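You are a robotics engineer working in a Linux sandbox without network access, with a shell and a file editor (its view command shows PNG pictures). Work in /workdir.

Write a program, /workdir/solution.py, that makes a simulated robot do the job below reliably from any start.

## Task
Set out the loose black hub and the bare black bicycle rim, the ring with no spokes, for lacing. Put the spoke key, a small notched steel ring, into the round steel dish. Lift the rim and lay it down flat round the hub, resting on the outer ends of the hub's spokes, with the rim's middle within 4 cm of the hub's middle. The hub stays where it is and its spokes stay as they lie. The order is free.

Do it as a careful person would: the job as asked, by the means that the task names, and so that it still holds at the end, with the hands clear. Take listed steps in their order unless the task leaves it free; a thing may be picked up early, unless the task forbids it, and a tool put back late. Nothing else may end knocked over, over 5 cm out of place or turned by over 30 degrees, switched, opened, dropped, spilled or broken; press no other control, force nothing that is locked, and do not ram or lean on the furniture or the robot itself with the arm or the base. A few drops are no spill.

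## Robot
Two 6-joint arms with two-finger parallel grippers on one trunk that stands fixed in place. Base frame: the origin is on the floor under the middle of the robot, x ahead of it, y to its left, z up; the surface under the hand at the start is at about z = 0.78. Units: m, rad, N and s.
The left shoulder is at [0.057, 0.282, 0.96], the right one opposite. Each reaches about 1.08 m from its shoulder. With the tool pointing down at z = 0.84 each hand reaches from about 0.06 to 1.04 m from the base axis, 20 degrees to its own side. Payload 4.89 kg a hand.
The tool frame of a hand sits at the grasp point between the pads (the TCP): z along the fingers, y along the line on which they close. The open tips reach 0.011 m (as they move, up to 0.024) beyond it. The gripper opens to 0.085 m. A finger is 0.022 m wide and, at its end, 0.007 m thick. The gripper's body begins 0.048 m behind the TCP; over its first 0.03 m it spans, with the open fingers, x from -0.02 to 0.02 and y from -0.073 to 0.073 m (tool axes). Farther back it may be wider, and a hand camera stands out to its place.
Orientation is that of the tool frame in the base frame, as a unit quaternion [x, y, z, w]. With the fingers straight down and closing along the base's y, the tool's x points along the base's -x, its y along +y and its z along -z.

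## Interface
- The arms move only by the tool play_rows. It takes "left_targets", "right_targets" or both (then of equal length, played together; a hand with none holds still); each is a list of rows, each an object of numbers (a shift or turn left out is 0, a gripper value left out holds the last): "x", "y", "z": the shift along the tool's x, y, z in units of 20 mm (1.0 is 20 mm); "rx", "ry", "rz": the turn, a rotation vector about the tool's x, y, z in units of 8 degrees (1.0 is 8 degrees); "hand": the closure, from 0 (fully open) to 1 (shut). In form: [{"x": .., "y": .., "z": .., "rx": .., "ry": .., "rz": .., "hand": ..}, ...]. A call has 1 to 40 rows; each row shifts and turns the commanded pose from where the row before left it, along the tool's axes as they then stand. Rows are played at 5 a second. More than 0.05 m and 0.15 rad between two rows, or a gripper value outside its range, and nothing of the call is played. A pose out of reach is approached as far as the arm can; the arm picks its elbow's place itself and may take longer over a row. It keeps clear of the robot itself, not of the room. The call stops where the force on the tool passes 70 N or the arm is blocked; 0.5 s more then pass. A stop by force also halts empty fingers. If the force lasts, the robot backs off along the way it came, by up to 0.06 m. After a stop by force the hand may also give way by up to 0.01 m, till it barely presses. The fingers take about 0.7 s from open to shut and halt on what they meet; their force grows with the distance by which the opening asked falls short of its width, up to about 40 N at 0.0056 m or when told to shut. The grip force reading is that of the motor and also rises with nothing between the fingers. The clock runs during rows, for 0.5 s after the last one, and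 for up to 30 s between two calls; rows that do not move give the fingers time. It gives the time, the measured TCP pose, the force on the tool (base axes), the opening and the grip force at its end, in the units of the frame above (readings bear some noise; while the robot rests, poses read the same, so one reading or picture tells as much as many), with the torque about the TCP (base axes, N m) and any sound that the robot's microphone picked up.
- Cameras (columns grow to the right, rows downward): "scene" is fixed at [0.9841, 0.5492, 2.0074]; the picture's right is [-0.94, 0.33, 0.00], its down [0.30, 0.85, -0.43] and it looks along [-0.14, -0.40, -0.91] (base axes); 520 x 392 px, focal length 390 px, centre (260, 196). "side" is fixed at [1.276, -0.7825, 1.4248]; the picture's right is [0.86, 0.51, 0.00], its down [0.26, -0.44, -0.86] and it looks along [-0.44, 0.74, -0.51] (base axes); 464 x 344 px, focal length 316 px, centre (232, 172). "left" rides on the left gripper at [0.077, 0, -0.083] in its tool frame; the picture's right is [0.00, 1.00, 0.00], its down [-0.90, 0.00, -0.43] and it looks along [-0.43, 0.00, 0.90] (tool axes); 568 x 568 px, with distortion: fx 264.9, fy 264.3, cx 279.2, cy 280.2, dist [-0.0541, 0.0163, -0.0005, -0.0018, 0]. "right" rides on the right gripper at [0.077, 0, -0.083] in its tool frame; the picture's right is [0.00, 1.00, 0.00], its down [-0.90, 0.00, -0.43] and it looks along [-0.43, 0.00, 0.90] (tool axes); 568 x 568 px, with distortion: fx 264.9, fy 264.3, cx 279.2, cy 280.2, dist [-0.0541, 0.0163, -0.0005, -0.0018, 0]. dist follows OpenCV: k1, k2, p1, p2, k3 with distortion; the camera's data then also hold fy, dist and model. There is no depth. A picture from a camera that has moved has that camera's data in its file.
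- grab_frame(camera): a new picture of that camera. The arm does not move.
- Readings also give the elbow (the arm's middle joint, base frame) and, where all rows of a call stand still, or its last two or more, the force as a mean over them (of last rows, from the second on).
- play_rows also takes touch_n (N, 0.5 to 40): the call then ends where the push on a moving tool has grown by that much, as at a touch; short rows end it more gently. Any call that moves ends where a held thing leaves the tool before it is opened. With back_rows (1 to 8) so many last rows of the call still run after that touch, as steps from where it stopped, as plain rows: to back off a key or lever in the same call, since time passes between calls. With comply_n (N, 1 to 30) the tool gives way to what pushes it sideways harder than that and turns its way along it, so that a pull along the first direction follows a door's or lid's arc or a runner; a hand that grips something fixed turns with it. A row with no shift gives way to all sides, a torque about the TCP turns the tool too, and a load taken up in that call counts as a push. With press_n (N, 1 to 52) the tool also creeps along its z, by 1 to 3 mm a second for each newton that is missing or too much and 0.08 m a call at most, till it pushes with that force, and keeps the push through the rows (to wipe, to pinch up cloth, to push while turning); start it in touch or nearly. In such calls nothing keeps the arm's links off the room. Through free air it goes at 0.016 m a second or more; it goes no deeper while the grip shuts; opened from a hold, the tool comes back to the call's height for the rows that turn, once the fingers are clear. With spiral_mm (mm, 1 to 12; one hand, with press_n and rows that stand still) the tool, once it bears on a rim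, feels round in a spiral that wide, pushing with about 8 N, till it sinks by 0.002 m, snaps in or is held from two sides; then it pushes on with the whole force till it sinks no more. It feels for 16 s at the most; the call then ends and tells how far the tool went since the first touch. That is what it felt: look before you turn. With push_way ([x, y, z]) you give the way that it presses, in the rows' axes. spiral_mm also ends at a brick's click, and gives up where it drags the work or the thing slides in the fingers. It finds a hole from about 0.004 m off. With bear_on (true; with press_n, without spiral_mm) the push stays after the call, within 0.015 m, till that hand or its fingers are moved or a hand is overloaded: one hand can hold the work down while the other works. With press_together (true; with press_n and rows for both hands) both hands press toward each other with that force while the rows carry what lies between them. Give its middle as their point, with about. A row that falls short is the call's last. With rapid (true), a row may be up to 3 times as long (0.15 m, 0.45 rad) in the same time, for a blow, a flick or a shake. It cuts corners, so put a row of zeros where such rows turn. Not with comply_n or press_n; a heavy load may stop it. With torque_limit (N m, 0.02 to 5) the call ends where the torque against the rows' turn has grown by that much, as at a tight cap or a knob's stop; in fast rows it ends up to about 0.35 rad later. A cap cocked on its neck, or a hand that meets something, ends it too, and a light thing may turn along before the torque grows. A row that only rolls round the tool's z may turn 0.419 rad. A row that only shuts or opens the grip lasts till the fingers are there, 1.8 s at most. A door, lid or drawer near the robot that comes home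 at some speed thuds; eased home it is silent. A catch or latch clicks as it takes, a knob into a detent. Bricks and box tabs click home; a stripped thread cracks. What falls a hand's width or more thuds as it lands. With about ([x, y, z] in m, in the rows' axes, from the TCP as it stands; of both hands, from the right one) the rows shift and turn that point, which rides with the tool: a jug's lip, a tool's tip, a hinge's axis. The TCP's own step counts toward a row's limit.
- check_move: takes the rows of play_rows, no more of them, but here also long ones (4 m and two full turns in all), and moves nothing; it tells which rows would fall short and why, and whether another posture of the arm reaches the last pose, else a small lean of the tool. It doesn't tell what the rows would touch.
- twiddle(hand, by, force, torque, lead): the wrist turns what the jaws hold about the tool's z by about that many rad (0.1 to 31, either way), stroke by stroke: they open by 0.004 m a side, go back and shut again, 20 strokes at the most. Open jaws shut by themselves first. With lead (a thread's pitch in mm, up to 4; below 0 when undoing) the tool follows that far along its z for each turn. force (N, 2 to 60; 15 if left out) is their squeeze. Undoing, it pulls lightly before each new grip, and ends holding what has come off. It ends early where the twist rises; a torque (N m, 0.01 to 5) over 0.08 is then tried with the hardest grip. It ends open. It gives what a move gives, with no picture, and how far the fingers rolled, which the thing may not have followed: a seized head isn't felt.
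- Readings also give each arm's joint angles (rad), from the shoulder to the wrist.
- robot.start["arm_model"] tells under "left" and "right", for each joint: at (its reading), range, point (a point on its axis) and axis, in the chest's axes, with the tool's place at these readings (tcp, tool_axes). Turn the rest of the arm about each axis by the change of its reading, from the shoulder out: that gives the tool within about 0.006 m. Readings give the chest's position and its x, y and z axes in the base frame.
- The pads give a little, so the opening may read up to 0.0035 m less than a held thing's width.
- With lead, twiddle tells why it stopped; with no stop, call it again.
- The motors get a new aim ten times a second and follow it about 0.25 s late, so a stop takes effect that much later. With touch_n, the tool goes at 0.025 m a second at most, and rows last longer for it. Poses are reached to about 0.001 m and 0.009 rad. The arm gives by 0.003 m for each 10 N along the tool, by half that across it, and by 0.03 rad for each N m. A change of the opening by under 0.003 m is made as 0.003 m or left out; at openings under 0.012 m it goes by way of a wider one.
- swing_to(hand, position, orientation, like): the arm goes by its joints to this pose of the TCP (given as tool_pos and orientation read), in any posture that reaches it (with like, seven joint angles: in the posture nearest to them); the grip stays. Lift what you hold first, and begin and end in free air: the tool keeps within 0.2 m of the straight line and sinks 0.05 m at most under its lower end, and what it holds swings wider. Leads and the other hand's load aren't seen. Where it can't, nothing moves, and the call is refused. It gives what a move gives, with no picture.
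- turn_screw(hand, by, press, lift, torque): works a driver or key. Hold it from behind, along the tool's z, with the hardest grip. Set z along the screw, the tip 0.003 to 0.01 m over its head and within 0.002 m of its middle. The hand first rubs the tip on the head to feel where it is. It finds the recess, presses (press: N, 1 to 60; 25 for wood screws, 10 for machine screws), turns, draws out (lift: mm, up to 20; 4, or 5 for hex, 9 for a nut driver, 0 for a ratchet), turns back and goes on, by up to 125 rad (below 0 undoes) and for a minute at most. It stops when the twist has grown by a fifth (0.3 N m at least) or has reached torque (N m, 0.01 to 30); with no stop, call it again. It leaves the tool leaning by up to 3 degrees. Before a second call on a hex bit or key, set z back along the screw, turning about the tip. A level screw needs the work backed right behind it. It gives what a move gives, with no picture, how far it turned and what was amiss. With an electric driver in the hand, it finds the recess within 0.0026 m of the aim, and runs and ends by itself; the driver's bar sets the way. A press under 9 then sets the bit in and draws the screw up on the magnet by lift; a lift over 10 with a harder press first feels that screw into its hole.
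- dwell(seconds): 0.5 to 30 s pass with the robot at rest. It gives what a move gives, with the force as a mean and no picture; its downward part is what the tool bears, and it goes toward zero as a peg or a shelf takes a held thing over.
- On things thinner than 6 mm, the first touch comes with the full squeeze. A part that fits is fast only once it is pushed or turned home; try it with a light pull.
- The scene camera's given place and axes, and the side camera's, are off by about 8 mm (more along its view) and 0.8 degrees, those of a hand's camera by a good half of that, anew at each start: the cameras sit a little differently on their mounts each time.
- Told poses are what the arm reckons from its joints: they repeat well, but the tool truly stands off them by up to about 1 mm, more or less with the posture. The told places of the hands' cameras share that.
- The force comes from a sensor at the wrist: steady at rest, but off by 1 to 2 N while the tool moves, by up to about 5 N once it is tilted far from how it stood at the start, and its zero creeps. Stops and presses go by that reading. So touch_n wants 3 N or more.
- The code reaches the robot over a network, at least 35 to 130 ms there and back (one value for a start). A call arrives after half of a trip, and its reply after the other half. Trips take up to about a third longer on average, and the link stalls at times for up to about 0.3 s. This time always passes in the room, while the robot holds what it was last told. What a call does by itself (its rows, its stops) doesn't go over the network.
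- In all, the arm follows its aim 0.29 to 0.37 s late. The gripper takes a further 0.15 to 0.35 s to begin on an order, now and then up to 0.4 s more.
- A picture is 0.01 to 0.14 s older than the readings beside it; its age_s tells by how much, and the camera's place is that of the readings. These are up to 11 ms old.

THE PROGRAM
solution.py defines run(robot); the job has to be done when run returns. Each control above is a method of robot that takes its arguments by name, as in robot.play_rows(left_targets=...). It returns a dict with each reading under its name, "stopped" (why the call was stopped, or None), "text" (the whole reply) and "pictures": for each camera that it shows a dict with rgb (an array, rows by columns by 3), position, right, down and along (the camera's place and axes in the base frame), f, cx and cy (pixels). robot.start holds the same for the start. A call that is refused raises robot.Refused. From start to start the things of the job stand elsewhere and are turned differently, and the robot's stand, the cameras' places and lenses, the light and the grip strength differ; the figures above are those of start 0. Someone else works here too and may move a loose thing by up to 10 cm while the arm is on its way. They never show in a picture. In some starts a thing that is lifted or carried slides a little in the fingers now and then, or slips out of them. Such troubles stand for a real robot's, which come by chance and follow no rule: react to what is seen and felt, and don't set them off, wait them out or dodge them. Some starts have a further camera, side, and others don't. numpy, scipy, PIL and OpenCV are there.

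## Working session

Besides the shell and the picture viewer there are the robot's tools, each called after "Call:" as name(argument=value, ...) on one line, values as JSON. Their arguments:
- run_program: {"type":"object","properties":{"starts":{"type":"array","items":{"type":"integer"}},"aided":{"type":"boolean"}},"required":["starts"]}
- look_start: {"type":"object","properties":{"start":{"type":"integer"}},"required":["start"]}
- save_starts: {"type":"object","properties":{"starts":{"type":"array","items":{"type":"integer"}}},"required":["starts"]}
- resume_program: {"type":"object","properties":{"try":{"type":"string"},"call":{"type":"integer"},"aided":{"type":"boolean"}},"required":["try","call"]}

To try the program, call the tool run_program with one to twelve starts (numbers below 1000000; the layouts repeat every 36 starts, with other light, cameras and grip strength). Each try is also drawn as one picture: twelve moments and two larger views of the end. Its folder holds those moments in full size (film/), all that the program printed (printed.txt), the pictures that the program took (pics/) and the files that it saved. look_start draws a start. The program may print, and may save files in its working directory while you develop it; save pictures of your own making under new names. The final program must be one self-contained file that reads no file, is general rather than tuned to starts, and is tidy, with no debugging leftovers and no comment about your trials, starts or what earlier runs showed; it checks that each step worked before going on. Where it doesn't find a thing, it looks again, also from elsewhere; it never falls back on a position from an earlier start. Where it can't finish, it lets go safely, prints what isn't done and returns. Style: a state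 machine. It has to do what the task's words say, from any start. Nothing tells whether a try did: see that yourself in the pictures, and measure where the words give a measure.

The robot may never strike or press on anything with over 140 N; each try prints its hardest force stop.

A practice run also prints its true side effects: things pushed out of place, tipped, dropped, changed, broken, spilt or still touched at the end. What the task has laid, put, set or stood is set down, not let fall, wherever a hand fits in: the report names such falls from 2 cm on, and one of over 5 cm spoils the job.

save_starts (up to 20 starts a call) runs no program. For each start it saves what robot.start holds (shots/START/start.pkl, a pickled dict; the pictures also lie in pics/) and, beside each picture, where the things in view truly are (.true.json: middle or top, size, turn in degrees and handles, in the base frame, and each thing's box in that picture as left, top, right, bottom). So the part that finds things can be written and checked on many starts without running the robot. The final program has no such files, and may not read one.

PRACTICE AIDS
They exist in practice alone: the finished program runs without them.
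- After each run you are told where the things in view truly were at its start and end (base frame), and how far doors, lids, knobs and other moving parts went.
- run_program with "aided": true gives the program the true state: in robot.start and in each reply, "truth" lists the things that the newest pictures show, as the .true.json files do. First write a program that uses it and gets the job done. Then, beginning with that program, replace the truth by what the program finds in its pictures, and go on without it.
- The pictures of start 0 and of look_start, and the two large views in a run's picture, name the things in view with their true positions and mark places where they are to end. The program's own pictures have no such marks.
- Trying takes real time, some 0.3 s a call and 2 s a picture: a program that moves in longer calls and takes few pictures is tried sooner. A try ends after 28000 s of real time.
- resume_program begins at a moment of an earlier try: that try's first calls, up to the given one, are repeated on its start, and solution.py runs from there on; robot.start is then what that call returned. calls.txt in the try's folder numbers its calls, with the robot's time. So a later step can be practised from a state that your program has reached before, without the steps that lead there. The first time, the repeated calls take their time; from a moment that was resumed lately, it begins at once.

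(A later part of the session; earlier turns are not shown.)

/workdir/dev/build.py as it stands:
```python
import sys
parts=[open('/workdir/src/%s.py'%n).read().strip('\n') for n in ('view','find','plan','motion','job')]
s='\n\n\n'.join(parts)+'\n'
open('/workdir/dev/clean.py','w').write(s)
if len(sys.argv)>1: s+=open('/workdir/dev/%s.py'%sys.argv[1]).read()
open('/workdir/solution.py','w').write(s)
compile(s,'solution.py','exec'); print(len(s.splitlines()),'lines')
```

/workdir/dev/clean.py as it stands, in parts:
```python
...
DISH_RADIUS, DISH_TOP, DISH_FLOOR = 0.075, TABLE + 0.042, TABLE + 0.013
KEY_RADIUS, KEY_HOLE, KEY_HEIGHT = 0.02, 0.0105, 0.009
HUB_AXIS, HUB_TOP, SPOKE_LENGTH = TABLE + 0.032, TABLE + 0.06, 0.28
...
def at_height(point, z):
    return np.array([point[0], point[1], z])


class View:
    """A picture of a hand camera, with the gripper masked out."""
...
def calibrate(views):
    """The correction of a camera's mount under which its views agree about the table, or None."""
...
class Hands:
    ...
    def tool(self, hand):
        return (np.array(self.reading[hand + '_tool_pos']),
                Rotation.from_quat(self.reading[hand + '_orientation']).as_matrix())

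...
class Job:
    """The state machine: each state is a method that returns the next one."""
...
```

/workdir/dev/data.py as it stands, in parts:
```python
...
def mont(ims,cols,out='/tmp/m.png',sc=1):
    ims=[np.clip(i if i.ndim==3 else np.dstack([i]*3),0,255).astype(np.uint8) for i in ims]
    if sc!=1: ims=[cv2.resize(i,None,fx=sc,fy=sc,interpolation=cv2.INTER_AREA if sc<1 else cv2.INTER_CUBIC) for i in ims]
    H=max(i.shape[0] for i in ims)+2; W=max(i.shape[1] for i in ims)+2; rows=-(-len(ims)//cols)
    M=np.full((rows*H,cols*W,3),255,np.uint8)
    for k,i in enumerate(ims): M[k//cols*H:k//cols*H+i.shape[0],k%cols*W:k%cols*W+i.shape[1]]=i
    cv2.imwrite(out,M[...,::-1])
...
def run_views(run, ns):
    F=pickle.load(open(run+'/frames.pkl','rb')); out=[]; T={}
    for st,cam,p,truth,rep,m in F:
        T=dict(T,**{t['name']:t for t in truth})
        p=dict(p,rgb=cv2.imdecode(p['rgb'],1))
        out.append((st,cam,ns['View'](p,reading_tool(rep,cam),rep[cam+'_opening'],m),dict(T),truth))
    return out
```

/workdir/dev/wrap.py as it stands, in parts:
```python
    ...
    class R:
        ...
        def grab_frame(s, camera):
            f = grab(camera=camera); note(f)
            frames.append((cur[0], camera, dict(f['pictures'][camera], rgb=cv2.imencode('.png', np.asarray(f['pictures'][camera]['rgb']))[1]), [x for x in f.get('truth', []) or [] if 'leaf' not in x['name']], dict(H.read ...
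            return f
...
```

Call:
run_program(starts=[142,50,86], aided=true)

```text
start 142: the program ran to its end; ended at 132 s after 83 calls; force stops 0; side effects: spoke was changed; spoke was changed; picture: runs/024_start142/film.png
truly, at the start (base frame, m): spoke key middle [0.526, 0.031, 0.784], turned 94.0 degrees; steel parts dish middle [0.389, -0.191, 0.801], turned -42.0 degrees; bicycle rim middle [1.046, 0.246, 0.799], turned -87.0 degrees; spoked rear hub middle [0.637, 0.29, 0.812], turned -90.0 degrees; spoke middle [0.559, 0.166, 0.812], turned to -100.3 degrees (shut -132.0, open 132.0); reflector bag middle [0.633, -0.214, 0.811], turned -90.0 degrees; spoke middle [0.569, 0.148, 0.809], turned to -58.8 degrees (shut -132.0, open 132.0); spoke middle [0.622, 0.151, 0.809], turned to -80.5 degrees (shut -132.0, open 132.0); spoke middle [0.579, 0.138, 0.798], turned to -17.7 degrees (shut -132.0, open 132.0); spoke middle [0.653, 0.155, 0.809], turned to -90.7 degrees (shut -132.0, open 132.0); spoke middle [0.546, 0.422, 0.805], turned to 61.5 degrees (shut -132.0, open 132.0); spoke middle [0.618, 0.138, 0.804], turned to -38.3 degrees (shut -132.0, open 132.0); spoke middle [0.589, 0.138, 0.791], turned to 25.8 degrees (shut -132.0, open 132.0); spoke middle [0.614, 0.134, 0.796], turned to 5.0 degrees (shut -132.0, open 132.0); spoke middle [0.602, 0.148, 0.788], turned to 68.7 degrees (shut -132.0, open 132.0); spoke middle [0.656, 0.141, 0.806], turned to -49.0 degrees (shut -132.0, open 132.0)
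truly, at the end (base frame, m): spoke key middle [0.389, -0.191, 0.798], turned 91.0 degrees; steel parts dish middle [0.389, -0.191, 0.801], turned -42.0 degrees; bicycle rim middle [0.638, 0.295, 0.802], turned -87.0 degrees; spoked rear hub middle [0.637, 0.297, 0.813], turned -92.0 degrees; rear axle nut middle [0.37, -0.39, 0.784], turned -90.0 degrees; front axle nut middle [0.38, -0.425, 0.784], turned -90.0 degrees; reflector bag middle [0.633, -0.214, 0.811], turned -90.0 degrees; spanner middle [0.43, -0.5, 0.784], turned -8.0 degrees; spoke middle [0.545, 0.434, 0.803], turned to 47.1 degrees (shut -132.0, open 132.0); spoke middle [0.56, 0.446, 0.796], turned to 3.0 degrees (shut -132.0, open 132.0); spoke middle [0.581, 0.446, 0.789], turned to -40.5 degrees (shut -132.0, open 132.0); spoke middle [0.62, 0.452, 0.802], turned to 23.3 degrees (shut -132.0, open 132.0); spoke middle [0.622, 0.442, 0.808], turned to 66.0 degrees (shut -132.0, open 132.0); spoke middle [0.617, 0.452, 0.794], turned to -20.0 degrees (shut -132.0, open 132.0); spoke middle [0.601, 0.434, 0.788], turned to -82.9 degrees (shut -132.0, open 132.0); spoke middle [0.614, 0.442, 0.789], turned to -62.4 degrees (shut -132.0, open 132.0)
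truly, parts that move: spoke turns from -132 (shut) to 132 (open) degrees: -100.3 at the start, -100.3 to -100.3 on the way, -100.3 at the end; spoke turns from -132 (shut) to 132 (open) degrees: -58.8 at the start, -58.8 to -58.8 on the way, -58.8 at the end; spoke turns from -132 (shut) to 132 (open) degrees: -80.5 at the start, -80.5 to -80.5 on the way, -80.5 at the end; spoke turns from -132 (shut) to 132 (open) degrees: -17.7 at the start, -17.9 to -17.7 on the way, -17.9 at the end; spoke turns from -132 (shut) to 132 (open) degrees: -90.7 at the start, -90.7 to -90.7 on the way, -90.7 at the end; spoke turns from -132 (shut) to 132 (open) degrees: 61.5 at the start, 61.5 to 61.5 on the way, 61.5 at the end; spoke turns from -132 (shut) to 132 (open) degrees: -38.3 at the start, -38.3 to -38.3 on the way, -38.3 at the end; spoke turns from -132 (shut) to 132 (open) degrees: 25.8 at the start, 25.6 to 25.8 on the way, 25.6 at the end
At 43 s: the key slipped out of the fingers.
Done: the key is in the dish and the rim lies 3 mm off the middle of the hub.

start 50: the program ran to its end; ended at 120 s after 68 calls; force stops 0; side effects: none; picture: runs/024_start50/film.png
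truly, at the start (base frame, m): spoke key middle [0.554, 0.076, 0.784], turned 104.0 degrees; steel parts dish middle [0.481, -0.077, 0.801], turned 62.0 degrees; bicycle rim middle [1.096, 0.246, 0.799], turned -87.0 degrees; spoked rear hub middle [0.687, 0.29, 0.812], turned -90.0 degrees; spoke middle [0.672, 0.429, 0.809], turned to 80.3 degrees (shut -132.0, open 132.0); spoke middle [0.703, 0.433, 0.808], turned to 69.9 degrees (shut -132.0, open 132.0); spoke middle [0.669, 0.442, 0.804], turned to 38.1 degrees (shut -132.0, open 132.0); spoke middle [0.596, 0.422, 0.805], turned to 61.4 degrees (shut -132.0, open 132.0); spoke middle [0.707, 0.444, 0.802], turned to 27.3 degrees (shut -132.0, open 132.0); spoke middle [0.666, 0.445, 0.796], turned to -5.2 degrees (shut -132.0, open 132.0); spoke middle [0.611, 0.437, 0.798], turned to 17.8 degrees (shut -132.0, open 132.0); spoke middle [0.781, 0.41, 0.809], turned to 91.8 degrees (shut -132.0, open 132.0); spoke middle [0.661, 0.424, 0.787], turned to -89.2 degrees (shut -132.0, open 132.0); spoke middle [0.664, 0.438, 0.79], turned to -48.1 degrees (shut -132.0, open 132.0); spoke middle [0.651, 0.431, 0.788], turned to -68.9 degrees (shut -132.0, open 132.0); spoke middle [0.764, 0.432, 0.806], turned to 49.3 degrees (shut -132.0, open 132.0)
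truly, at the end (base frame, m): spoke key middle [0.483, -0.076, 0.798], turned 104.0 degrees; steel parts dish middle [0.481, -0.077, 0.801], turned 62.0 degrees; bicycle rim middle [0.688, 0.291, 0.802], turned -82.0 degrees; spoked rear hub middle [0.687, 0.29, 0.813], turned -90.0 degrees; rear axle nut middle [0.42, -0.39, 0.784], turned -90.0 degrees; front axle nut middle [0.43, -0.425, 0.784], turned -90.0 degrees; spanner middle [0.48, -0.5, 0.784], turned -8.0 degrees; reflector bag middle [0.682, -0.214, 0.811], turned -90.0 degrees; spoke middle [0.596, 0.422, 0.805], turned to 61.4 degrees (shut -132.0, open 132.0); spoke middle [0.611, 0.438, 0.799], turned to 17.8 degrees (shut -132.0, open 132.0); spoke middle [0.632, 0.441, 0.791], turned to -25.9 degrees (shut -132.0, open 132.0); spoke middle [0.669, 0.442, 0.804], turned to 38.1 degrees (shut -132.0, open 132.0); spoke middle [0.666, 0.445, 0.797], turned to -5.2 degrees (shut -132.0, open 132.0); spoke middle [0.672, 0.429, 0.809], turned to 80.2 degrees (shut -132.0, open 132.0); sponge middle [0.42, -0.62, 0.796]; spoke middle [0.651, 0.431, 0.788], turned to -68.9 degrees (shut -132.0, open 132.0)
truly, parts that move: spoke turns from -132 (shut) to 132 (open) degrees: 80.3 at the start, 80.3 to 80.3 on the way, 80.3 at the end; spoke turns from -132 (shut) to 132 (open) degrees: 69.9 at the start, 69.9 to 69.9 on the way, 69.9 at the end; spoke turns from -132 (shut) to 132 (open) degrees: 38.1 at the start, 38.1 to 38.1 on the way, 38.1 at the end; spoke turns from -132 (shut) to 132 (open) degrees: 61.4 at the start, 61.4 to 61.4 on the way, 61.4 at the end; spoke turns from -132 (shut) to 132 (open) degrees: 27.3 at the start, 27.3 to 27.3 on the way, 27.3 at the end; spoke turns from -132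 (shut) to 132 (open) degrees: -5.2 at the start, -5.2 to -5.2 on the way, -5.2 at the end; spoke turns from -132 (shut) to 132 (open) degrees: 17.8 at the start, 17.8 to 17.8 on the way, 17.8 at the end; spoke turns from -132 (shut) to 132 (open) degrees: 91.8 at the start, 91.8 to 91.8 on the way, 91.8 at the end
Done: the key is in the dish and the rim lies 3 mm off the middle of the hub.

start 86: the program ran to its end; ended at 206 s after 113 calls; force stops 0; side effects: spoke key was let fall 4 cm into its place; picture: runs/024_start86/film.png
truly, at the start (base frame, m): spoke key middle [0.554, 0.076, 0.784], turned 104.0 degrees; steel parts dish middle [0.481, -0.077, 0.801], turned 62.0 degrees; bicycle rim middle [1.096, 0.246, 0.799], turned -87.0 degrees; spoked rear hub middle [0.687, 0.29, 0.812], turned -90.0 degrees; reflector bag middle [0.682, -0.214, 0.811], turned -90.0 degrees; spoke middle [0.596, 0.422, 0.805], turned to 61.4 degrees (shut -132.0, open 132.0); spoke middle [0.611, 0.437, 0.798], turned to 17.8 degrees (shut -132.0, open 132.0); spoke middle [0.672, 0.429, 0.809], turned to 80.3 degrees (shut -132.0, open 132.0); spoke middle [0.669, 0.442, 0.804], turned to 38.1 degrees (shut -132.0, open 132.0); spoke middle [0.632, 0.441, 0.791], turned to -25.9 degrees (shut -132.0, open 132.0); spoke middle [0.666, 0.445, 0.796], turned to -5.2 degrees (shut -132.0, open 132.0); spoke middle [0.651, 0.431, 0.788], turned to -68.9 degrees (shut -132.0, open 132.0); spoke middle [0.703, 0.433, 0.808], turned to 69.9 degrees (shut -132.0, open 132.0); spoke middle [0.664, 0.438, 0.79], turned to -48.1 degrees (shut -132.0, open 132.0); spoke middle [0.661, 0.424, 0.787], turned to -89.2 degrees (shut -132.0, open 132.0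); spoke middle [0.707, 0.444, 0.802], turned to 27.3 degrees (shut -132.0, open 132.0)
truly, at the end (base frame, m): spoke key middle [0.479, -0.052, 0.798], turned -173.0 degrees; steel parts dish middle [0.481, -0.077, 0.801], turned 62.0 degrees; bicycle rim middle [0.677, 0.289, 0.802], turned -85.0 degrees; spoked rear hub middle [0.68, 0.29, 0.813], turned -91.0 degrees; rear axle nut middle [0.42, -0.39, 0.784], turned -90.0 degrees; front axle nut middle [0.43, -0.425, 0.784], turned -90.0 degrees; spanner middle [0.48, -0.5, 0.784], turned -8.0 degrees; reflector bag middle [0.682, -0.214, 0.811], turned -90.0 degrees; spoke middle [0.591, 0.424, 0.805], turned to 61.3 degrees (shut -132.0, open 132.0); spoke middle [0.607, 0.439, 0.799], turned to 17.6 degrees (shut -132.0, open 132.0); spoke middle [0.635, 0.429, 0.807], turned to 81.0 degrees (shut -132.0, open 132.0); spoke middle [0.628, 0.442, 0.791], turned to -26.1 degrees (shut -132.0, open 132.0); spoke middle [0.666, 0.442, 0.804], turned to 37.9 degrees (shut -132.0, open 132.0); spoke middle [0.663, 0.446, 0.797], turned to -5.4 degrees (shut -132.0, open 132.0); sponge middle [0.42, -0.62, 0.796]; spoke middle [0.647, 0.432, 0.788], turned to -69.1 degrees (shut -132.0, open 132.0)
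truly, parts that move: spoke turns from -132 (shut) to 132 (open) degrees: 61.4 at the start, 61.4 to 61.4 on the way, 61.4 at the end; spoke turns from -132 (shut) to 132 (open) degrees: 17.8 at the start, 17.8 to 17.8 on the way, 17.8 at the end; spoke turns from -132 (shut) to 132 (open) degrees: 80.3 at the start, 80.3 to 80.3 on the way, 80.3 at the end; spoke turns from -132 (shut) to 132 (open) degrees: 38.1 at the start, 38.1 to 38.1 on the way, 38.1 at the end; spoke turns from -132 (shut) to 132 (open) degrees: -25.9 at the start, -25.9 to -25.9 on the way, -25.9 at the end; spoke turns from -132 (shut) to 132 (open) degrees: -5.2 at the start, -5.2 to -5.2 on the way, -5.2 at the end; spoke turns from -132 (shut) to 132 (open) degrees: -68.9 at the start, -68.9 to -68.9 on the way, -68.9 at the end; spoke turns from -132 (shut) to 132 (open) degrees: 69.9 at the start, 69.9 to 70 on the way, 70 at the end
At 47 s: the key slipped out of the fingers.
At 76 s: the rim slipped out of a hand.
At 113 s: the rim slipped out of a hand.
At 145 s: the rim slipped out of a hand.
Done: the key is in the dish and the rim lies 2 mm off the middle of the hub.
```

```bash
cd /workdir && cut -c1-220 runs/024_start142/log.txt | head -70; echo ------; cut -c1-220 runs/024_start86/log.txt | head -120
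```

```text
calibrate_cameras 0.0
     calibrate #7 (array([ 0.013, -0.318, -0.152]), array([ 0.943,  0.79 , -1.441]))
     calibrate #7 (array([ 0.266,  0.236, -0.353]), array([ 3.795, -0.892,  1.725]))
seek_hub 9.6
     find_hub #8 [0.636 0.289] 0.67
seek_dish 17.1
     find_dish #9 [ 0.388 -0.191] 0.66
seek_key 22.3
     find_key #10 [0.525 0.031] 0.88
     find_key #11 [0.526 0.031] 0.83
take_key 25.7
     find_key #12 [0.526 0.031] 0.82
     plan_key_grip #12 [0.521 0.027 0.789] yaw 40 slide [-0.009 -0.024  0.002] dab [array([-0.018,  0.007,  0.   ])]
     find_key #13 [0.526 0.031] 0.88
    play 35.2 stopped in row 11 (right hand): the force on the tool changed  ('r', [0.5211, 0.026, 0.7991], [0.2, -0.1, 1.1], 0.0564, 0.1)
draw_key 38.1
      TRUE spoke key [0.527 0.031 0.785] -> [0.509 0.038 0.797] tilt 2
    play 41.0  ('r', [0.5038, 0.034, 0.8144], [-0.1, 0.9, -1.0], 0.0413, 30.7)
carry_key 41.0
      TRUE spoke key [0.509 0.038 0.797] -> [ 0.475 -0.033  0.784] tilt 0
    play 42.9 stopped in row 7 (right hand): the held thing left the tool; t ('r', [0.4475, -0.0754, 0.8459], [-0.1, 0.2, -0.1], 0.0264, 1.8)
release_key 42.9
seek_key 45.9
     find_key #14 [ 0.474 -0.033] 0.89
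take_key 47.6
     find_key #15 [ 0.475 -0.034] 0.85
     plan_key_grip #15 [ 0.475 -0.034  0.789] yaw 0 slide [0.    0.    0.002] dab []
     find_key #16 [ 0.475 -0.034] 0.91
    play 57.0 stopped in row 11 (right hand): the force on the tool changed  ('r', [0.4751, -0.0331, 0.7991], [0.0, 0.0, 0.8], 0.0559, 0.1)
draw_key 59.5
    play 60.6  ('r', [0.4748, -0.0339, 0.804], [0.3, 0.3, -0.8], 0.0401, 30.6)
carry_key 60.6
      TRUE spoke key [ 0.475 -0.033  0.786] -> [ 0.388 -0.191  0.842] tilt 0
    play 63.3  ('r', [0.3881, -0.1915, 0.8596], [0.2, 0.8, -0.7], 0.0401, 30.7)
lay_key 63.3
     find_dish #17 [ 0.389 -0.191] 0.54
      TRUE spoke key [ 0.388 -0.191  0.842] -> [ 0.389 -0.191  0.81 ] tilt 0
release_key 64.8
      TRUE spoke key [ 0.389 -0.191  0.81 ] -> [ 0.389 -0.191  0.799] tilt 0
    play 66.6 stopped in row 6 (right hand): the force on the tool changed b ('r', [0.3889, -0.1914, 0.8163], [0.9, 0.4, 0.1], 0.0401, 30.5)
seek_key 69.3
     find_key #18 [ 0.388 -0.192] 0.66
     find_dish #18 [ 0.387 -0.191] 0.67
seek_rim 71.0
     find_hub #19 [0.635 0.293] 0.68
     find_rim #20 [1.039 0.244] 0.79
     fitted 1 [1.043 0.245 0.801] [-0.5  0.3] q 1.00
judge_rim 79.2
take_rim 79.2
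     plan_rim_grip #20 bearing 75 z [ 0.168  0.045 -0.985]
     plan_rim_grip #20 bearing 86 z [ 0.512  0.274 -0.814]
     fitted 3 [1.043 0.245 0.801] [-0.4  0.5] q 0.69
carry_rim 92.5
      TRUE bicycle rim [1.046 0.245 0.799] -> [1.021 0.245 0.896] tilt 1
    play 95.1  ('l', [0.9441, 0.515, 0.9067], [-0.5, 2.3, -3.9], 0.0139, 30.6) ('r', [0.9993, -0.0388, 0.9186], [1.8, -4.7, -2.8], 0.0132, 31.0)
      TRUE bicycle rim [1.021 0.245 0.896] -> [0.637 0.295 0.891] tilt 4
    play 102.8  ('l', [0.5631, 0.565, 0.9108], [-0.2, -0.5, -3.6], 0.0132, 31.4) ('r', [0.615, 0.009, 0.9192], [2.5, -2.1, -3.5], 0.0137, 30.7)
      TRUE bicycle rim [0.637 0.295 0.891] -> [0.637 0.295 0.817] tilt 4
    play 104.9  ('l', [0.5632, 0.5659, 0.8363], [-0.7, 0.5, -2.5], 0.0137, 30.3) ('r', [0.6149, 0.0094, 0.8452], [2.5, -3.6, -1.6], 0.0137, 31.3)
release_rim 104.9
      TRUE bicycle rim [0.637 0.295 0.817] -> [0.637 0.295 0.803] tilt 0
    play 107.2 stopped in row 9 (right hand): the force on the tool changed b ('l', [0.5637, 0.5659, 0.8179], [0.3, -0.2, -2.0], 0.0137, 30.5) ('r', [0.6146, 0.0094, 0.8283], [1.9, -2.6, -0.4], 0.0137, 31.0)
    play 108.4 stopped in row 3 (left hand): the force on the tool changed by ('l', [0.5634, 0.5656, 0.8176], [0.3, -0.1, -2.1], 0.0137, 30.8)
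    play 109.5 stopped in row 3 (right hand): the force on the tool changed b ('r', [0.615, 0.0093, 0.8282], [0.8, -2.3, -0.7], 0.0132, 30.9)
    play 110.7 stopped in row 3 (left hand): the force on the tool changed by ('l', [0.5634, 0.5656, 0.8171], [-0.2, 0.1, -1.2], 0.0132, 30.6)
    play 111.8 stopped in row 3 (right hand): the force on the tool changed b ('r', [0.6153, 0.0092, 0.8281], [1.0, -1.9, -0.9], 0.0132, 31.2)
    play 112.9 stopped in row 3 (right hand): the force on the tool changed b ('r', [0.6152, 0.0093, 0.8281], [1.0, -2.0, -1.0], 0.0132, 30.9)
seek_rim 117.2
     find_hub #23 [0.635 0.297] 0.67
     find_rim #24 [0.635 0.294] 0.84
------
calibrate_cameras 0.0
     calibrate #7 (array([0.246, 0.116, 0.018]), array([-1.726, -3.349,  1.8  ]))
     calibrate #7 (array([ 0.267, -0.259, -0.075]), array([-0.22 ,  4.982, -1.026]))
seek_hub 9.4
     find_hub #8 [0.688 0.29 ] 0.65
     find_hub #9 [0.687 0.29 ] 0.69
seek_dish 18.8
     find_dish #10 [ 0.478 -0.078] 0.57
     find_dish #11 [ 0.479 -0.077] 0.65
seek_key 26.0
     find_key #12 [0.551 0.076] 0.85
     find_key #13 [0.553 0.076] 0.93
take_key 30.3
     find_key #14 [0.553 0.076] 0.92
     plan_key_grip #14 [0.553 0.076 0.789] yaw -10 slide [-0.023  0.019  0.002] dab []
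     find_key #15 [0.552 0.077] 0.92
    play 39.7 stopped in row 13 (right hand): the force on the tool changed  ('r', [0.5519, 0.0766, 0.7994], [-0.7, -0.6, 0.8], 0.0564, 0.1)
draw_key 42.8
      TRUE spoke key [0.554 0.076 0.785] -> [0.537 0.094 0.785] tilt 0
    play 44.1  ('r', [0.5288, 0.0952, 0.8045], [-0.2, -0.1, -1.2], 0.042, 24.8)
carry_key 44.1
      TRUE spoke key [0.537 0.094 0.785] -> [ 0.479 -0.052  0.798] tilt 180
    play 46.9 stopped in row 11 (right hand): the held thing left the tool;  ('r', [0.4809, -0.0728, 0.8596], [-0.5, 0.3, -0.6], 0.0, 18.7)
release_key 46.9
seek_key 48.0
     find_key #16 [ 0.478 -0.051] 0.76
     find_dish #16 [ 0.478 -0.077] 0.65
seek_rim 49.5
     find_hub #17 [0.687 0.29 ] 0.69
     find_rim #18 [1.091 0.246] 0.77
     fitted 1 [1.095 0.247 0.802] [-0.2  0.5] q 1.00
judge_rim 57.7
take_rim 57.7
     plan_rim_grip #18 bearing 74 z [ 0.33   0.089 -0.94 ]
     plan_rim_grip #18 bearing 74 z [ 0.56   0.157 -0.814]
     fitted 3 [1.095 0.246 0.801] [-0.   0.5] q 0.68
carry_rim 70.1
      TRUE bicycle rim [1.096 0.246 0.799] -> [1.069 0.248 0.872] tilt 15
    play 72.8  ('l', [0.9932, 0.5168, 0.9114], [-0.9, 2.5, -4.6], 0.0148, 24.9) ('r', [0.9932, -0.0279, 0.9189], [-1.2, -4.0, -2.4], 0.0136, 24.6)
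      TRUE bicycle rim [1.069 0.248 0.872] -> [0.948 0.267 0.847] tilt 10
    play 75.8 stopped in row 12 (right hand): the held thing left the tool;  ('l', [0.8583, 0.527, 0.9132], [0.0, -1.9, -3.4], 0.0124, 24.6) ('r', [0.8729, -0.0134, 0.9196], [-1.4, -0.3, -0.1], 0.0, 20.2)
release_rim 75.8
      TRUE bicycle rim [0.948 0.267 0.847] -> [0.951 0.263 0.82 ] tilt 4
    play 83.0 stopped in row 25 (left hand): the force on the tool changed b ('l', [0.8587, 0.5275, 0.8475], [-0.5, -0.3, 0.9], 0.0132, 25.1)
    play 84.5 stopped in row 4 (left hand): the force on the tool changed by ('l', [0.8584, 0.5278, 0.8439], [-0.1, -0.3, 2.8], 0.0132, 24.3)
    play 85.8 stopped in row 4 (left hand): the force on the tool changed by ('l', [0.8582, 0.5279, 0.841], [0.8, -1.0, 3.7], 0.0136, 24.9)
    play 87.1 stopped in row 4 (left hand): the force on the tool changed by ('l', [0.8581, 0.5277, 0.8393], [0.7, -0.7, 4.2], 0.0136, 25.0)
seek_rim 91.1
     find_hub #21 [0.686 0.29 ] 0.66
     find_rim #22 [0.937 0.264] 0.72
     fitted 1 [0.949 0.263 0.821] [0.5 4. ] q 0.99
judge_rim 98.7
take_rim 98.7
     plan_rim_grip #22 bearing 75 z [-0.069  0.008 -0.998]
     plan_rim_grip #22 bearing 96 z [ 0.435  0.073 -0.898]
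     fitted 3 [0.95  0.263 0.821] [0.3 4.3] q 0.67
carry_rim 111.0
      TRUE bicycle rim [0.951 0.262 0.82 ] -> [0.941 0.265 0.834] tilt 7
      TRUE spoked rear hub [0.687 0.29  0.812] -> [0.682 0.29  0.812] tilt 90
    play 112.6 stopped in row 6 (right hand): the held thing left the tool; t ('l', [0.8684, 0.5329, 0.8828], [1.6, -1.7, -4.9], 0.0128, 24.5) ('r', [0.9698, -0.015, 0.8814], [-0.9, 0.1, -0.7], 0.0, 20.3)
release_rim 112.6
      TRUE bicycle rim [0.941 0.265 0.833] -> [0.941 0.262 0.82 ] tilt 4
    play 118.3 stopped in row 18 (left hand): the force on the tool changed b ('l', [0.8688, 0.533, 0.8409], [1.7, 0.5, 0.8], 0.0132, 24.7)
seek_rim 122.2
     find_hub #25 [0.68  0.289] 0.64
     find_rim #26 [0.927 0.263] 0.73
     fitted 1 [0.938 0.263 0.82 ] [0.1 4. ] q 0.97
judge_rim 130.4
take_rim 130.4
     plan_rim_grip #26 bearing 75 z [-0.07   0.002 -0.998]
     plan_rim_grip #26 bearing 99 z [ 0.431  0.089 -0.898]
     fitted 3 [0.939 0.263 0.821] [0.1 4.5] q 0.72
carry_rim 142.7
      TRUE bicycle rim [0.941 0.262 0.82 ] -> [0.916 0.266 0.842] tilt 9
    play 144.6 stopped in row 7 (right hand): the held thing left the tool; t ('l', [0.8488, 0.5332, 0.9005], [1.4, -1.7, -4.7], 0.0124, 24.3) ('r', [0.9625, -0.0145, 0.8991], [-1.0, -0.4, -0.2], 0.0, 19.4)
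release_rim 144.6
      TRUE bicycle rim [0.916 0.266 0.842] -> [0.915 0.262 0.822] tilt 5
    play 151.6 stopped in row 23 (left hand): the force on the tool changed b ('l', [0.8486, 0.534, 0.8426], [-0.1, 0.3, 1.1], 0.0132, 24.9)
seek_rim 155.1
     find_hub #29 [0.676 0.29 ] 0.57
     find_rim #30 [0.901 0.263] 0.70
     fitted 1 [0.912 0.262 0.823] [0.4 4.3] q 0.93
judge_rim 163.2
take_rim 163.2
     plan_rim_grip #30 bearing 75 z [-0.076  0.006 -0.997]
     plan_rim_grip #30 bearing 104 z [ 0.416  0.135 -0.899]
     fitted 3 [0.913 0.262 0.823] [0.2 4.8] q 0.76
carry_rim 175.5
      TRUE bicycle rim [0.915 0.262 0.822] -> [0.89  0.262 0.898] tilt 0
    play 177.8  ('l', [0.8159, 0.5333, 0.9141], [1.0, 0.6, -4.4], 0.0128, 24.5) ('r', [0.9536, -0.0095, 0.9108], [-1.6, -0.9, -3.8], 0.0128, 24.8)
      TRUE bicycle rim [0.89  0.262 0.898] -> [0.677 0.289 0.896] tilt 0
    play 182.5  ('l', [0.6031, 0.5601, 0.9132], [2.4, -3.0, -4.3], 0.0128, 24.8) ('r', [0.7415, 0.0175, 0.9105], [-2.1, 2.0, -4.6], 0.0128, 24.8)
      TRUE bicycle rim [0.677 0.289 0.896] -> [0.677 0.29  0.821] tilt 0
    play 184.6  ('l', [0.6031, 0.5605, 0.839], [2.0, -3.2, -3.2], 0.0128, 24.8) ('r', [0.7411, 0.0177, 0.8355], [-2.5, 1.8, -3.6], 0.0128, 25.0)
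release_rim 184.6
      TRUE bicycle rim [0.677 0.29  0.821] -> [0.678 0.29  0.802] tilt 1
    play 187.2 stopped in row 10 (right hand): the force on the tool changed  ('l', [0.6036, 0.5605, 0.8195], [1.2, -0.9, -2.3], 0.0128, 24.3) ('r', [0.7421, 0.0176, 0.8172], [-1.9, -0.1, -2.6], 0.0128, 24.7)
seek_rim 190.6
     find_hub #33 [0.679 0.289] 0.68
     find_rim #34 [0.676 0.288] 0.82
     fitted 1 [0.677 0.29  0.803] [-0.2 -0.7] q 0.99
judge_rim 198.4
seek_key 198.4
     find_key #35 [ 0.477 -0.052] 0.77
     find_dish #35 [ 0.479 -0.077] 0.65
finish 203.7
END 206.4 True True {'spoke key': array([ 0.479, -0.052,  0.798]), 'steel parts dish': array([ 0.481, -0.077,  0.801]), 'bicycle rim': array([0.677, 0.289, 0.802]), 'spoked rear hub': array([0.68 , 0.29 , 0.813])}
```

View /workdir/runs/024_start142/film.png

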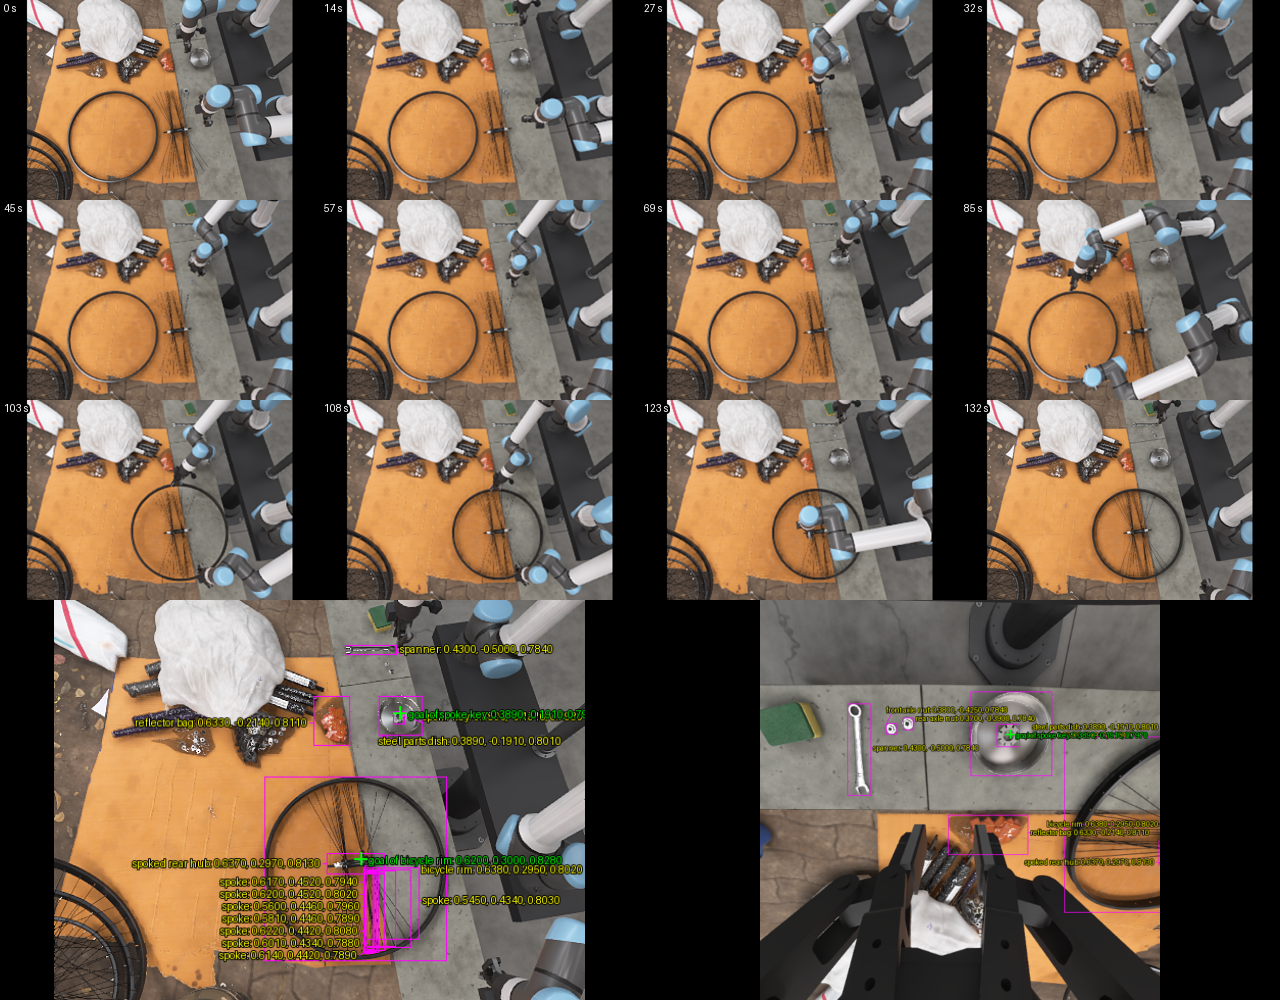

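```bash
cd /workdir && cat > /tmp/t2.py <<'E'
import sys; sys.path.insert(0,'/workdir/dev')
from data import *
ns={}; exec(open('/workdir/dev/clean.py').read(),ns)
run=sys.argv[1]
V=run_views(run,ns)
ims=[]
for i,(st,cam,v,T,truth) in enumerate(V):
    if i<11 or i>20: continue
    sp=sorted([x for x in truth if x['name']=='spoke' and x['centre'][1]<.29],key=lambda x:x['centre'][0])
    print(i,st,[(np.round(2*np.array(x['centre'])-x['pivot'],3),x['now']) for x in sp[:3]], [x['centre'] for x in truth if 'hub' in x['name']])
    if i in (12,13,14,15,18,19):
        ims.append(ns['Plan'](v,np.array([.54,.08,.78]),.15,.0007,.785).rgb)
mont(ims,3)
E
python3 /tmp/t2.py runs/024_start142; ls runs/021_start*/printed.txt | while read f; do echo $f; cat $f; done
```

```text
11 seek_key [(array([0.513, 0.042, 0.79 ]), -100.3), (array([0.533, 0.02 , 0.789]), -58.8), (array([0.553, 0.008, 0.78 ]), -17.7)] [[0.637, 0.29, 0.812]]
12 take_key [(array([0.533, 0.02 , 0.789]), -58.8), (array([0.553, 0.008, 0.78 ]), -17.7), (array([0.573, 0.005, 0.781]), 25.8)] [[0.637, 0.29, 0.812]]
13 take_key [(array([0.513, 0.042, 0.79 ]), -100.3), (array([0.533, 0.02 , 0.789]), -58.8), (array([0.553, 0.008, 0.78 ]), -17.7)] [[0.637, 0.29, 0.812]]
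14 seek_key [(array([0.497, 0.037, 0.782]), -63.5), (array([0.511, 0.046, 0.781]), -104.6), (array([0.553, 0.009, 0.781]), -20.0)] [[0.637, 0.291, 0.813]]
15 take_key [(array([0.487, 0.04 , 0.782]), -64.2), (array([0.511, 0.048, 0.781]), -104.9), (array([0.553, 0.009, 0.781]), -20.4)] [[0.637, 0.291, 0.813]]
16 take_key [(array([0.475, 0.048, 0.781]), -65.3), (array([0.511, 0.047, 0.781]), -105.7), (array([0.553, 0.01 , 0.78 ]), -21.3)] [[0.637, 0.292, 0.813]]
17 lay_key [(array([0.475, 0.05 , 0.781]), -67.1), (array([0.511, 0.049, 0.781]), -107.4), (array([0.553, 0.011, 0.782]), -23.1)] [[0.637, 0.293, 0.813]]
18 seek_key [] [[0.637, 0.293, 0.813]]
19 seek_rim [(array([0.632, 0.027, 0.785]), -88.2), (array([0.641, 0.03 , 0.785]), -98.3), (array([0.647, 0.014, 0.785]), -57.0)] [[0.637, 0.294, 0.813]]
20 seek_rim [] [[0.637, 0.294, 0.813]]
runs/021_start106/printed.txt
Done: the key is in the dish and the rim lies 1 mm off the middle of the hub.
runs/021_start120/printed.txt
Done: the key is in the dish and the rim lies 1 mm off the middle of the hub.
runs/021_start122/printed.txt
At 50 s: the key slipped out of the fingers.
Done: the key is in the dish and the rim lies 5 mm off the middle of the hub.
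runs/021_start142/printed.txt
At 42 s: the key slipped out of the fingers.
At 53 s: the key is no longer under the hand.
At 75 s: the key slipped out of the fingers.
At 94 s: the key slipped out of the fingers.
At 113 s: the key slipped out of the fingers.
Not done: the spoke key was not seen in the dish.
runs/021_start178/printed.txt
Done: the key is in the dish and the rim lies 2 mm off the middle of the hub.
runs/021_start48/printed.txt
At 36 s: the key is no longer under the hand.
Done: the key is in the dish and the rim lies 2 mm off the middle of the hub.
runs/021_start50/printed.txt
Done: the key is in the dish and the rim lies 3 mm off the middle of the hub.
runs/021_start70/printed.txt
At 76 s: the rim slipped out of a hand.
At 110 s: the rim slipped out of a hand.
At 144 s: the rim slipped out of a hand.
At 179 s: the rim slipped out of a hand.
Done: the key is in the dish and the rim lies 3 mm off the middle of the hub.
runs/021_start84/printed.txt
At 37 s: the key is no longer under the hand.
Done: the key is in the dish and the rim lies 3 mm off the middle of the hub.
runs/021_start86/printed.txt
At 46 s: the key slipped out of the fingers.
Done: the key is in the dish and the rim lies 1 mm off the middle of the hub.
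```

View /tmp/m.png

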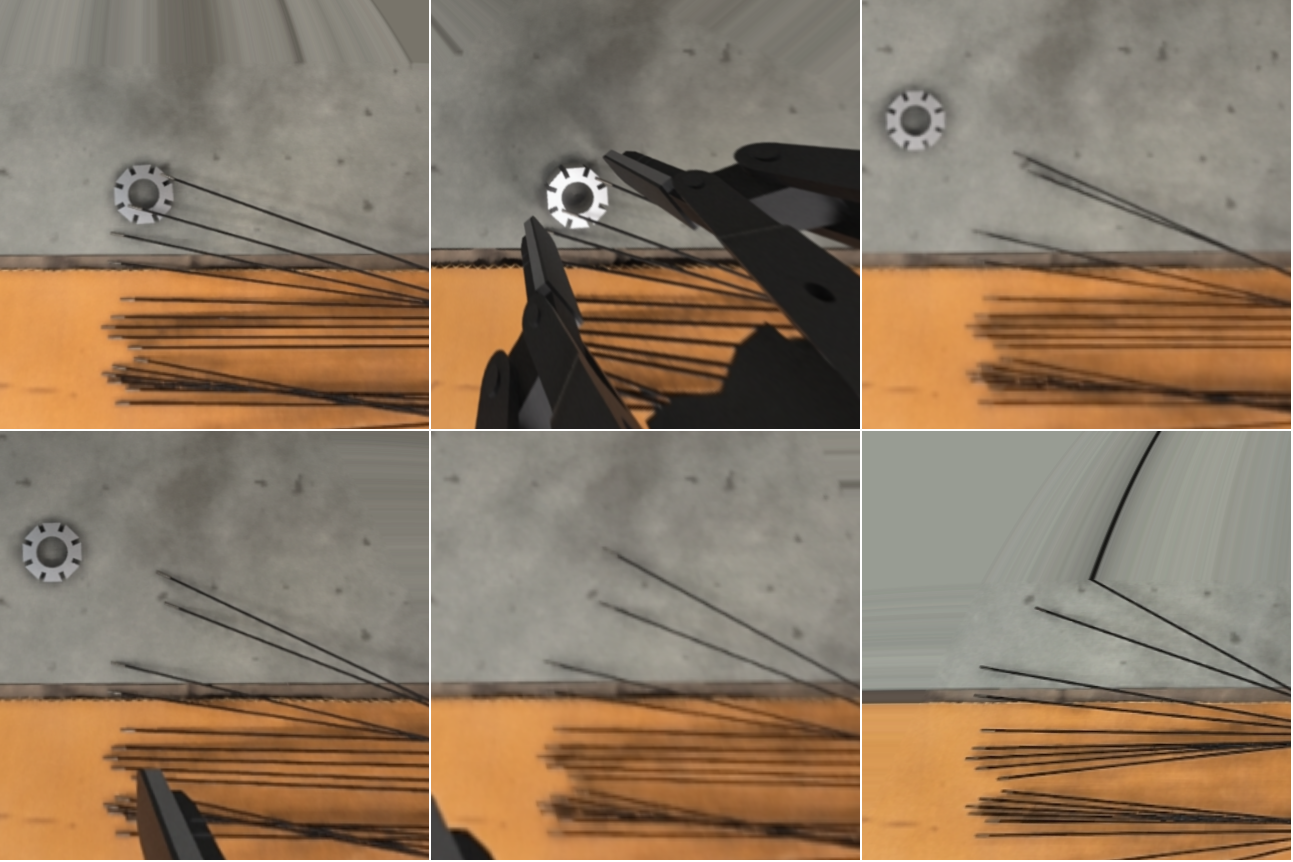

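```bash
cd /workdir && diff <(sed -n '/^def spoke_over/,/^def clears_dish/p' dev/clean_v3.py) <(sed -n '/^def spoke_over/,/^def clears_dish/p' dev/clean.py); grep -h "plan_key_grip\|TRUE steel" runs/024_start50/log.txt runs/018_start14/log.txt runs/018_start34/log.txt; cat > /tmp/t3.py <<'E'
import sys; sys.path.insert(0,'/workdir/dev')
from data import *
ns={}; exec(open('/workdir/dev/clean.py').read(),ns)
ims=[]
for run in sys.argv[1:]:
    V=run_views(run,ns)
    for i,(st,cam,v,T,truth) in enumerate(V):
        if st=='take_key':
            k=np.array(T['spoke key']['centre'])
            sp=sorted([x for x in truth if x['name']=='spoke' and x['centre'][1]<.29],key=lambda x:x['centre'][0])
            print(run,i,k,[(np.round(2*np.array(x['centre'])-x['pivot'],3),x['now']) for x in sp[:3]])
            ims.append(ns['Plan'](v,k,.15,.0007,.785).rgb); break
mont(ims,3)
E
python3 /tmp/t3.py runs/024_start50 runs/024_start86 runs/018_start14
```

```text
19c19
<     """Where to pinch the key, the hand's yaw, and the way to take it into the open, as shifts from there."""
---
>     """Where to pinch the key, the hand's yaw, its shifts into the open, and the spoke that it leaves, if any."""
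22,24c22,24
<     clutter = smooth(marks + 3.0 * (flat_distance(plan.points, dish) < DISH_RADIUS + 0.002), 1.5)
<     x, y = stencil(0.045, plan.cell)
<     overhead = total(clutter, np.hypot(x, y) < 0.036)
---
>     lines, lip = smooth(marks, 1.5), 3 * smooth(flat_distance(plan.points, dish) < DISH_RADIUS + 0.002, 1.5)
>     x, y = stencil(0.055, plan.cell)
>     overhead = total(lines + lip, np.hypot(x, y) < 0.036)
30c30,32
<         past_end = along * ((end - key[:2]) @ along + 2 * KEY_RADIUS)
---
>         over_end = end - key[:2]
>         half_chord = np.sqrt(max(KEY_RADIUS ** 2 - (over_end @ [along[1], -along[0]]) ** 2, 0))
>         past_end = along * (over_end @ along + half_chord + KEY_RADIUS)
36,38c38,41
<         along, across = np.abs(x * ahead[0] + y * ahead[1]), np.abs(y * ahead[0] - x * ahead[1])
<         opened, shut = (total(clutter, (along < 0.013) & (across > KEY_RADIUS) & (across < outer))
<                         for outer in (KEY_OPENING / 2 + 0.01, KEY_RADIUS + 0.01))
---
>         across = np.abs(y * ahead[0] - x * ahead[1])
>         beside = (np.abs(x * ahead[0] + y * ahead[1]) < 0.013) & (across > KEY_RADIUS)
>         opened, shut = (total(lines, beside & (across < half + 0.01)) + total(lip, beside & (across < half + 0.026))
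>                         for half in (KEY_OPENING / 2, KEY_RADIUS))
46,50c49,53
<     if spoke is not None and slide is past_end:
<         # The spoke springs when it comes off the key, so the key steadies its end before it is carried away.
<         over_end = end - key[:2]
<         way += [np.r_[slide, 0.012], np.r_[over_end, 0.012]] + [np.r_[over_end, 0.0]] * 4 + [np.r_[over_end, 0.012]]
<     return place, yaw, way
---
>     if spoke is None or slide is not past_end:
>         return place, yaw, way, None
>     # The spoke springs when it comes off the key, so the key steadies its end before it is carried away.
>     way += [np.r_[slide, 0.012], np.r_[over_end, 0.012]] + [np.r_[over_end, 0.0]] * 4 + [np.r_[over_end, 0.012]]
>     return place, yaw, way, spoke
     plan_key_grip #14 [0.554 0.076 0.789] yaw 0 slide [-0.028 -0.01   0.002] dab []
     plan_key_grip #14 [0.556 0.076 0.789] yaw -10 slide [-0.023  0.019  0.002] dab []
     plan_key_grip #12 [0.522 0.027 0.789] yaw 40 slide [-0.014 -0.037  0.002] dab [array([-0.017,  0.006,  0.   ])]
runs/024_start50 14 [0.554 0.076 0.784] [(array([0.567, 0.042, 0.782]), -102.3), (array([0.583, 0.023, 0.781]), -60.9), (array([0.603, 0.006, 0.78 ]), -17.7)]
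runs/024_start86 14 [0.554 0.076 0.784] [(array([0.567, 0.042, 0.782]), -102.3), (array([0.583, 0.023, 0.781]), -60.9), (array([0.603, 0.006, 0.78 ]), -17.7)]
runs/018_start14 14 [0.554 0.076 0.784] [(array([0.567, 0.042, 0.782]), -102.3), (array([0.583, 0.023, 0.781]), -60.9), (array([0.603, 0.006, 0.78 ]), -17.7)]
```

View /tmp/m.png

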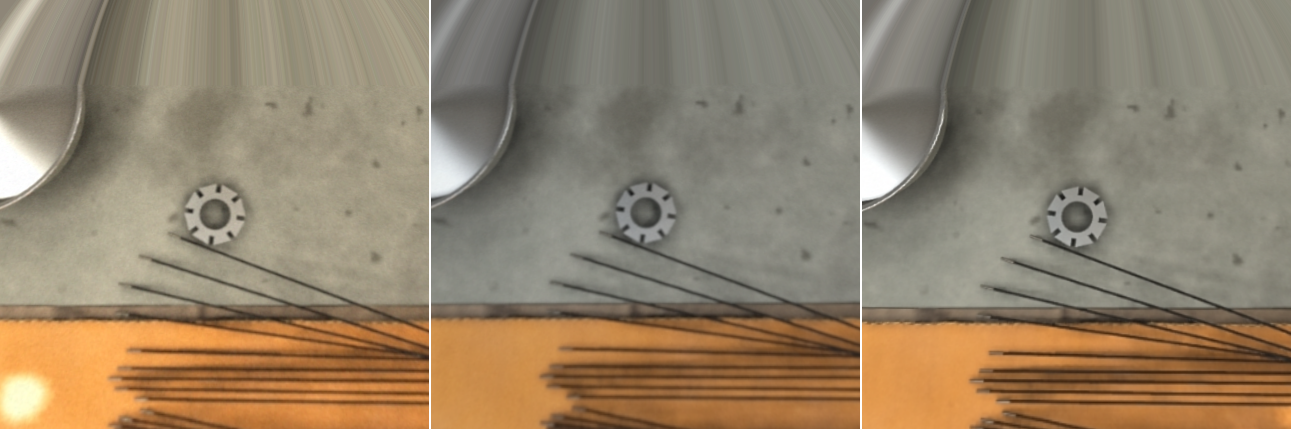

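```bash
cd /workdir && cat > /tmp/ed.py <<'E'
def edit(name, *pairs):
    p='/workdir/src/%s.py'%name; s=open(p).read()
    for a,b in pairs:
        assert s.count(a)==1,(name,a,s.count(a)); s=s.replace(a,b)
    open(p,'w').write(s)
E
cp /tmp/ed.py dev/ed.py; cat > /tmp/edit5.py <<'E'
import sys; sys.path.insert(0,'/workdir/dev')
from ed import edit
edit('plan',
('''def spoke_over(plan, marks, key, hub):
    """The end and the direction of the outermost spoke that passes over the key, or None."""
''','''def spokes_over(plan, marks, key, hub):
    """The spokes that pass over the key: the end, the direction, and how far the key has to go along to be free."""
'''),
('''                spokes.append((key[:2] + offset * across + (SPOKE_LENGTH - out @ along) * along, along))
    return min(spokes, key=lambda spoke: spoke[0][0], default=None)
''','''                beyond = SPOKE_LENGTH - out @ along
                spokes.append((key[:2] + offset * across + beyond * along, along,
                               beyond + np.sqrt(max(KEY_RADIUS ** 2 - offset ** 2, 0)) + 0.023))
    return spokes
'''),
('''    spoke = None if hub is None else spoke_over(plan, marks, key, hub)
    if spoke is not None:
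        end, along = spoke
        over_end = end - key[:2]
        half_chord = np.sqrt(max(KEY_RADIUS ** 2 - (over_end @ [along[1], -along[0]]) ** 2, 0))
        past_end = along * (over_end @ along + half_chord + KEY_RADIUS)
''','''    spokes = [] if hub is None else spokes_over(plan, marks, key, hub)
    if spokes:
        end, along, _ = min(spokes, key=lambda spoke: spoke[0][0])
        over_end, past_end = end - key[:2], along * max(spoke[2] for spoke in spokes)
'''),
('''    if spoke is None or slide is not past_end:
''','''    if not spokes or slide is not past_end:
'''),
('''    # The spoke springs when it comes off the key, so the key steadies its end before it is carried away.
''','''    # The outermost spoke springs when it comes off the key, so the key steadies its end before it is carried away.
'''),
('''    return place, yaw, way, spoke
''','''    return place, yaw, way, (end, along)
'''))
edit('job',
('''        path = [at_height(start, low), at_height(short_of_dish[0], low),
                at_height(short_of_dish[1], max(low, high)), at_height(self.dish, max(low, high))]
''','''        path = map(at_height, [start, *short_of_dish, self.dish], (low, low, high, high))
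'''))
E
python3 /tmp/edit5.py && cat > dev/exp4.py <<'E'


import json, traceback
def _pic(path):
    d=json.load(open(path[:-4]+'.json')); d['rgb']=cv2.imread(path)[...,::-1].copy(); return d
def run(robot):
    np.set_printoptions(precision=3, suppress=True)
    global Arm
    Arm=lambda *a: None
    job=Job(robot); H=job.hands
    f=robot.grab_frame(camera='right'); p0=f['pictures']['right']; t0,R0=H.tool('right')
    ax=lambda p: np.array([p['right'],p['down'],p['along']]).T
    def view(n,op,m):
        p=_pic('/workdir/runs/021_start142/pics/%03d_right.png'%n); R=ax(p)@ax(p0).T@R0
        return View(p,(np.array(p['position'])+R@R0.T@(t0-np.array(p0['position'])),R),op,m)
    m=calibrate([view(n,.085,np.zeros(6)) for n in (3,6,10,13)]); job.mounts['right']=m
    job.bench_views={'dish':view(23,.085,m),'key':view(87,.056,m)}
    job.dish=np.array([.3885,-.191,DISH_TOP]); job.hub=np.array([.636,.29,HUB_AXIS]); job.key=np.array([.39,-.14,.79])
    def spy(name):
        g=globals()[name]
        def w(*a,**k):
            o=g(*a,**k); print('   ',name,o); return o
        globals()[name]=w
    for n in ('find_newcomer','find_standing_key','find_key'): spy(n)
    state=job.tip_key
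    while state and state!=job.after_key:
        print(state.__name__,H.reading['time_s'],[(x['centre'],x.get('tilt')) for x in H.reading.get('truth',[]) if 'key' in x['name'] or 'dish' in x['name']],H.tool('right')[0])
        job.visits[state]+=1; state=state()
    print('key_done',job.key_done)
E
python3 dev/build.py exp4
```

```text
1012 lines
```

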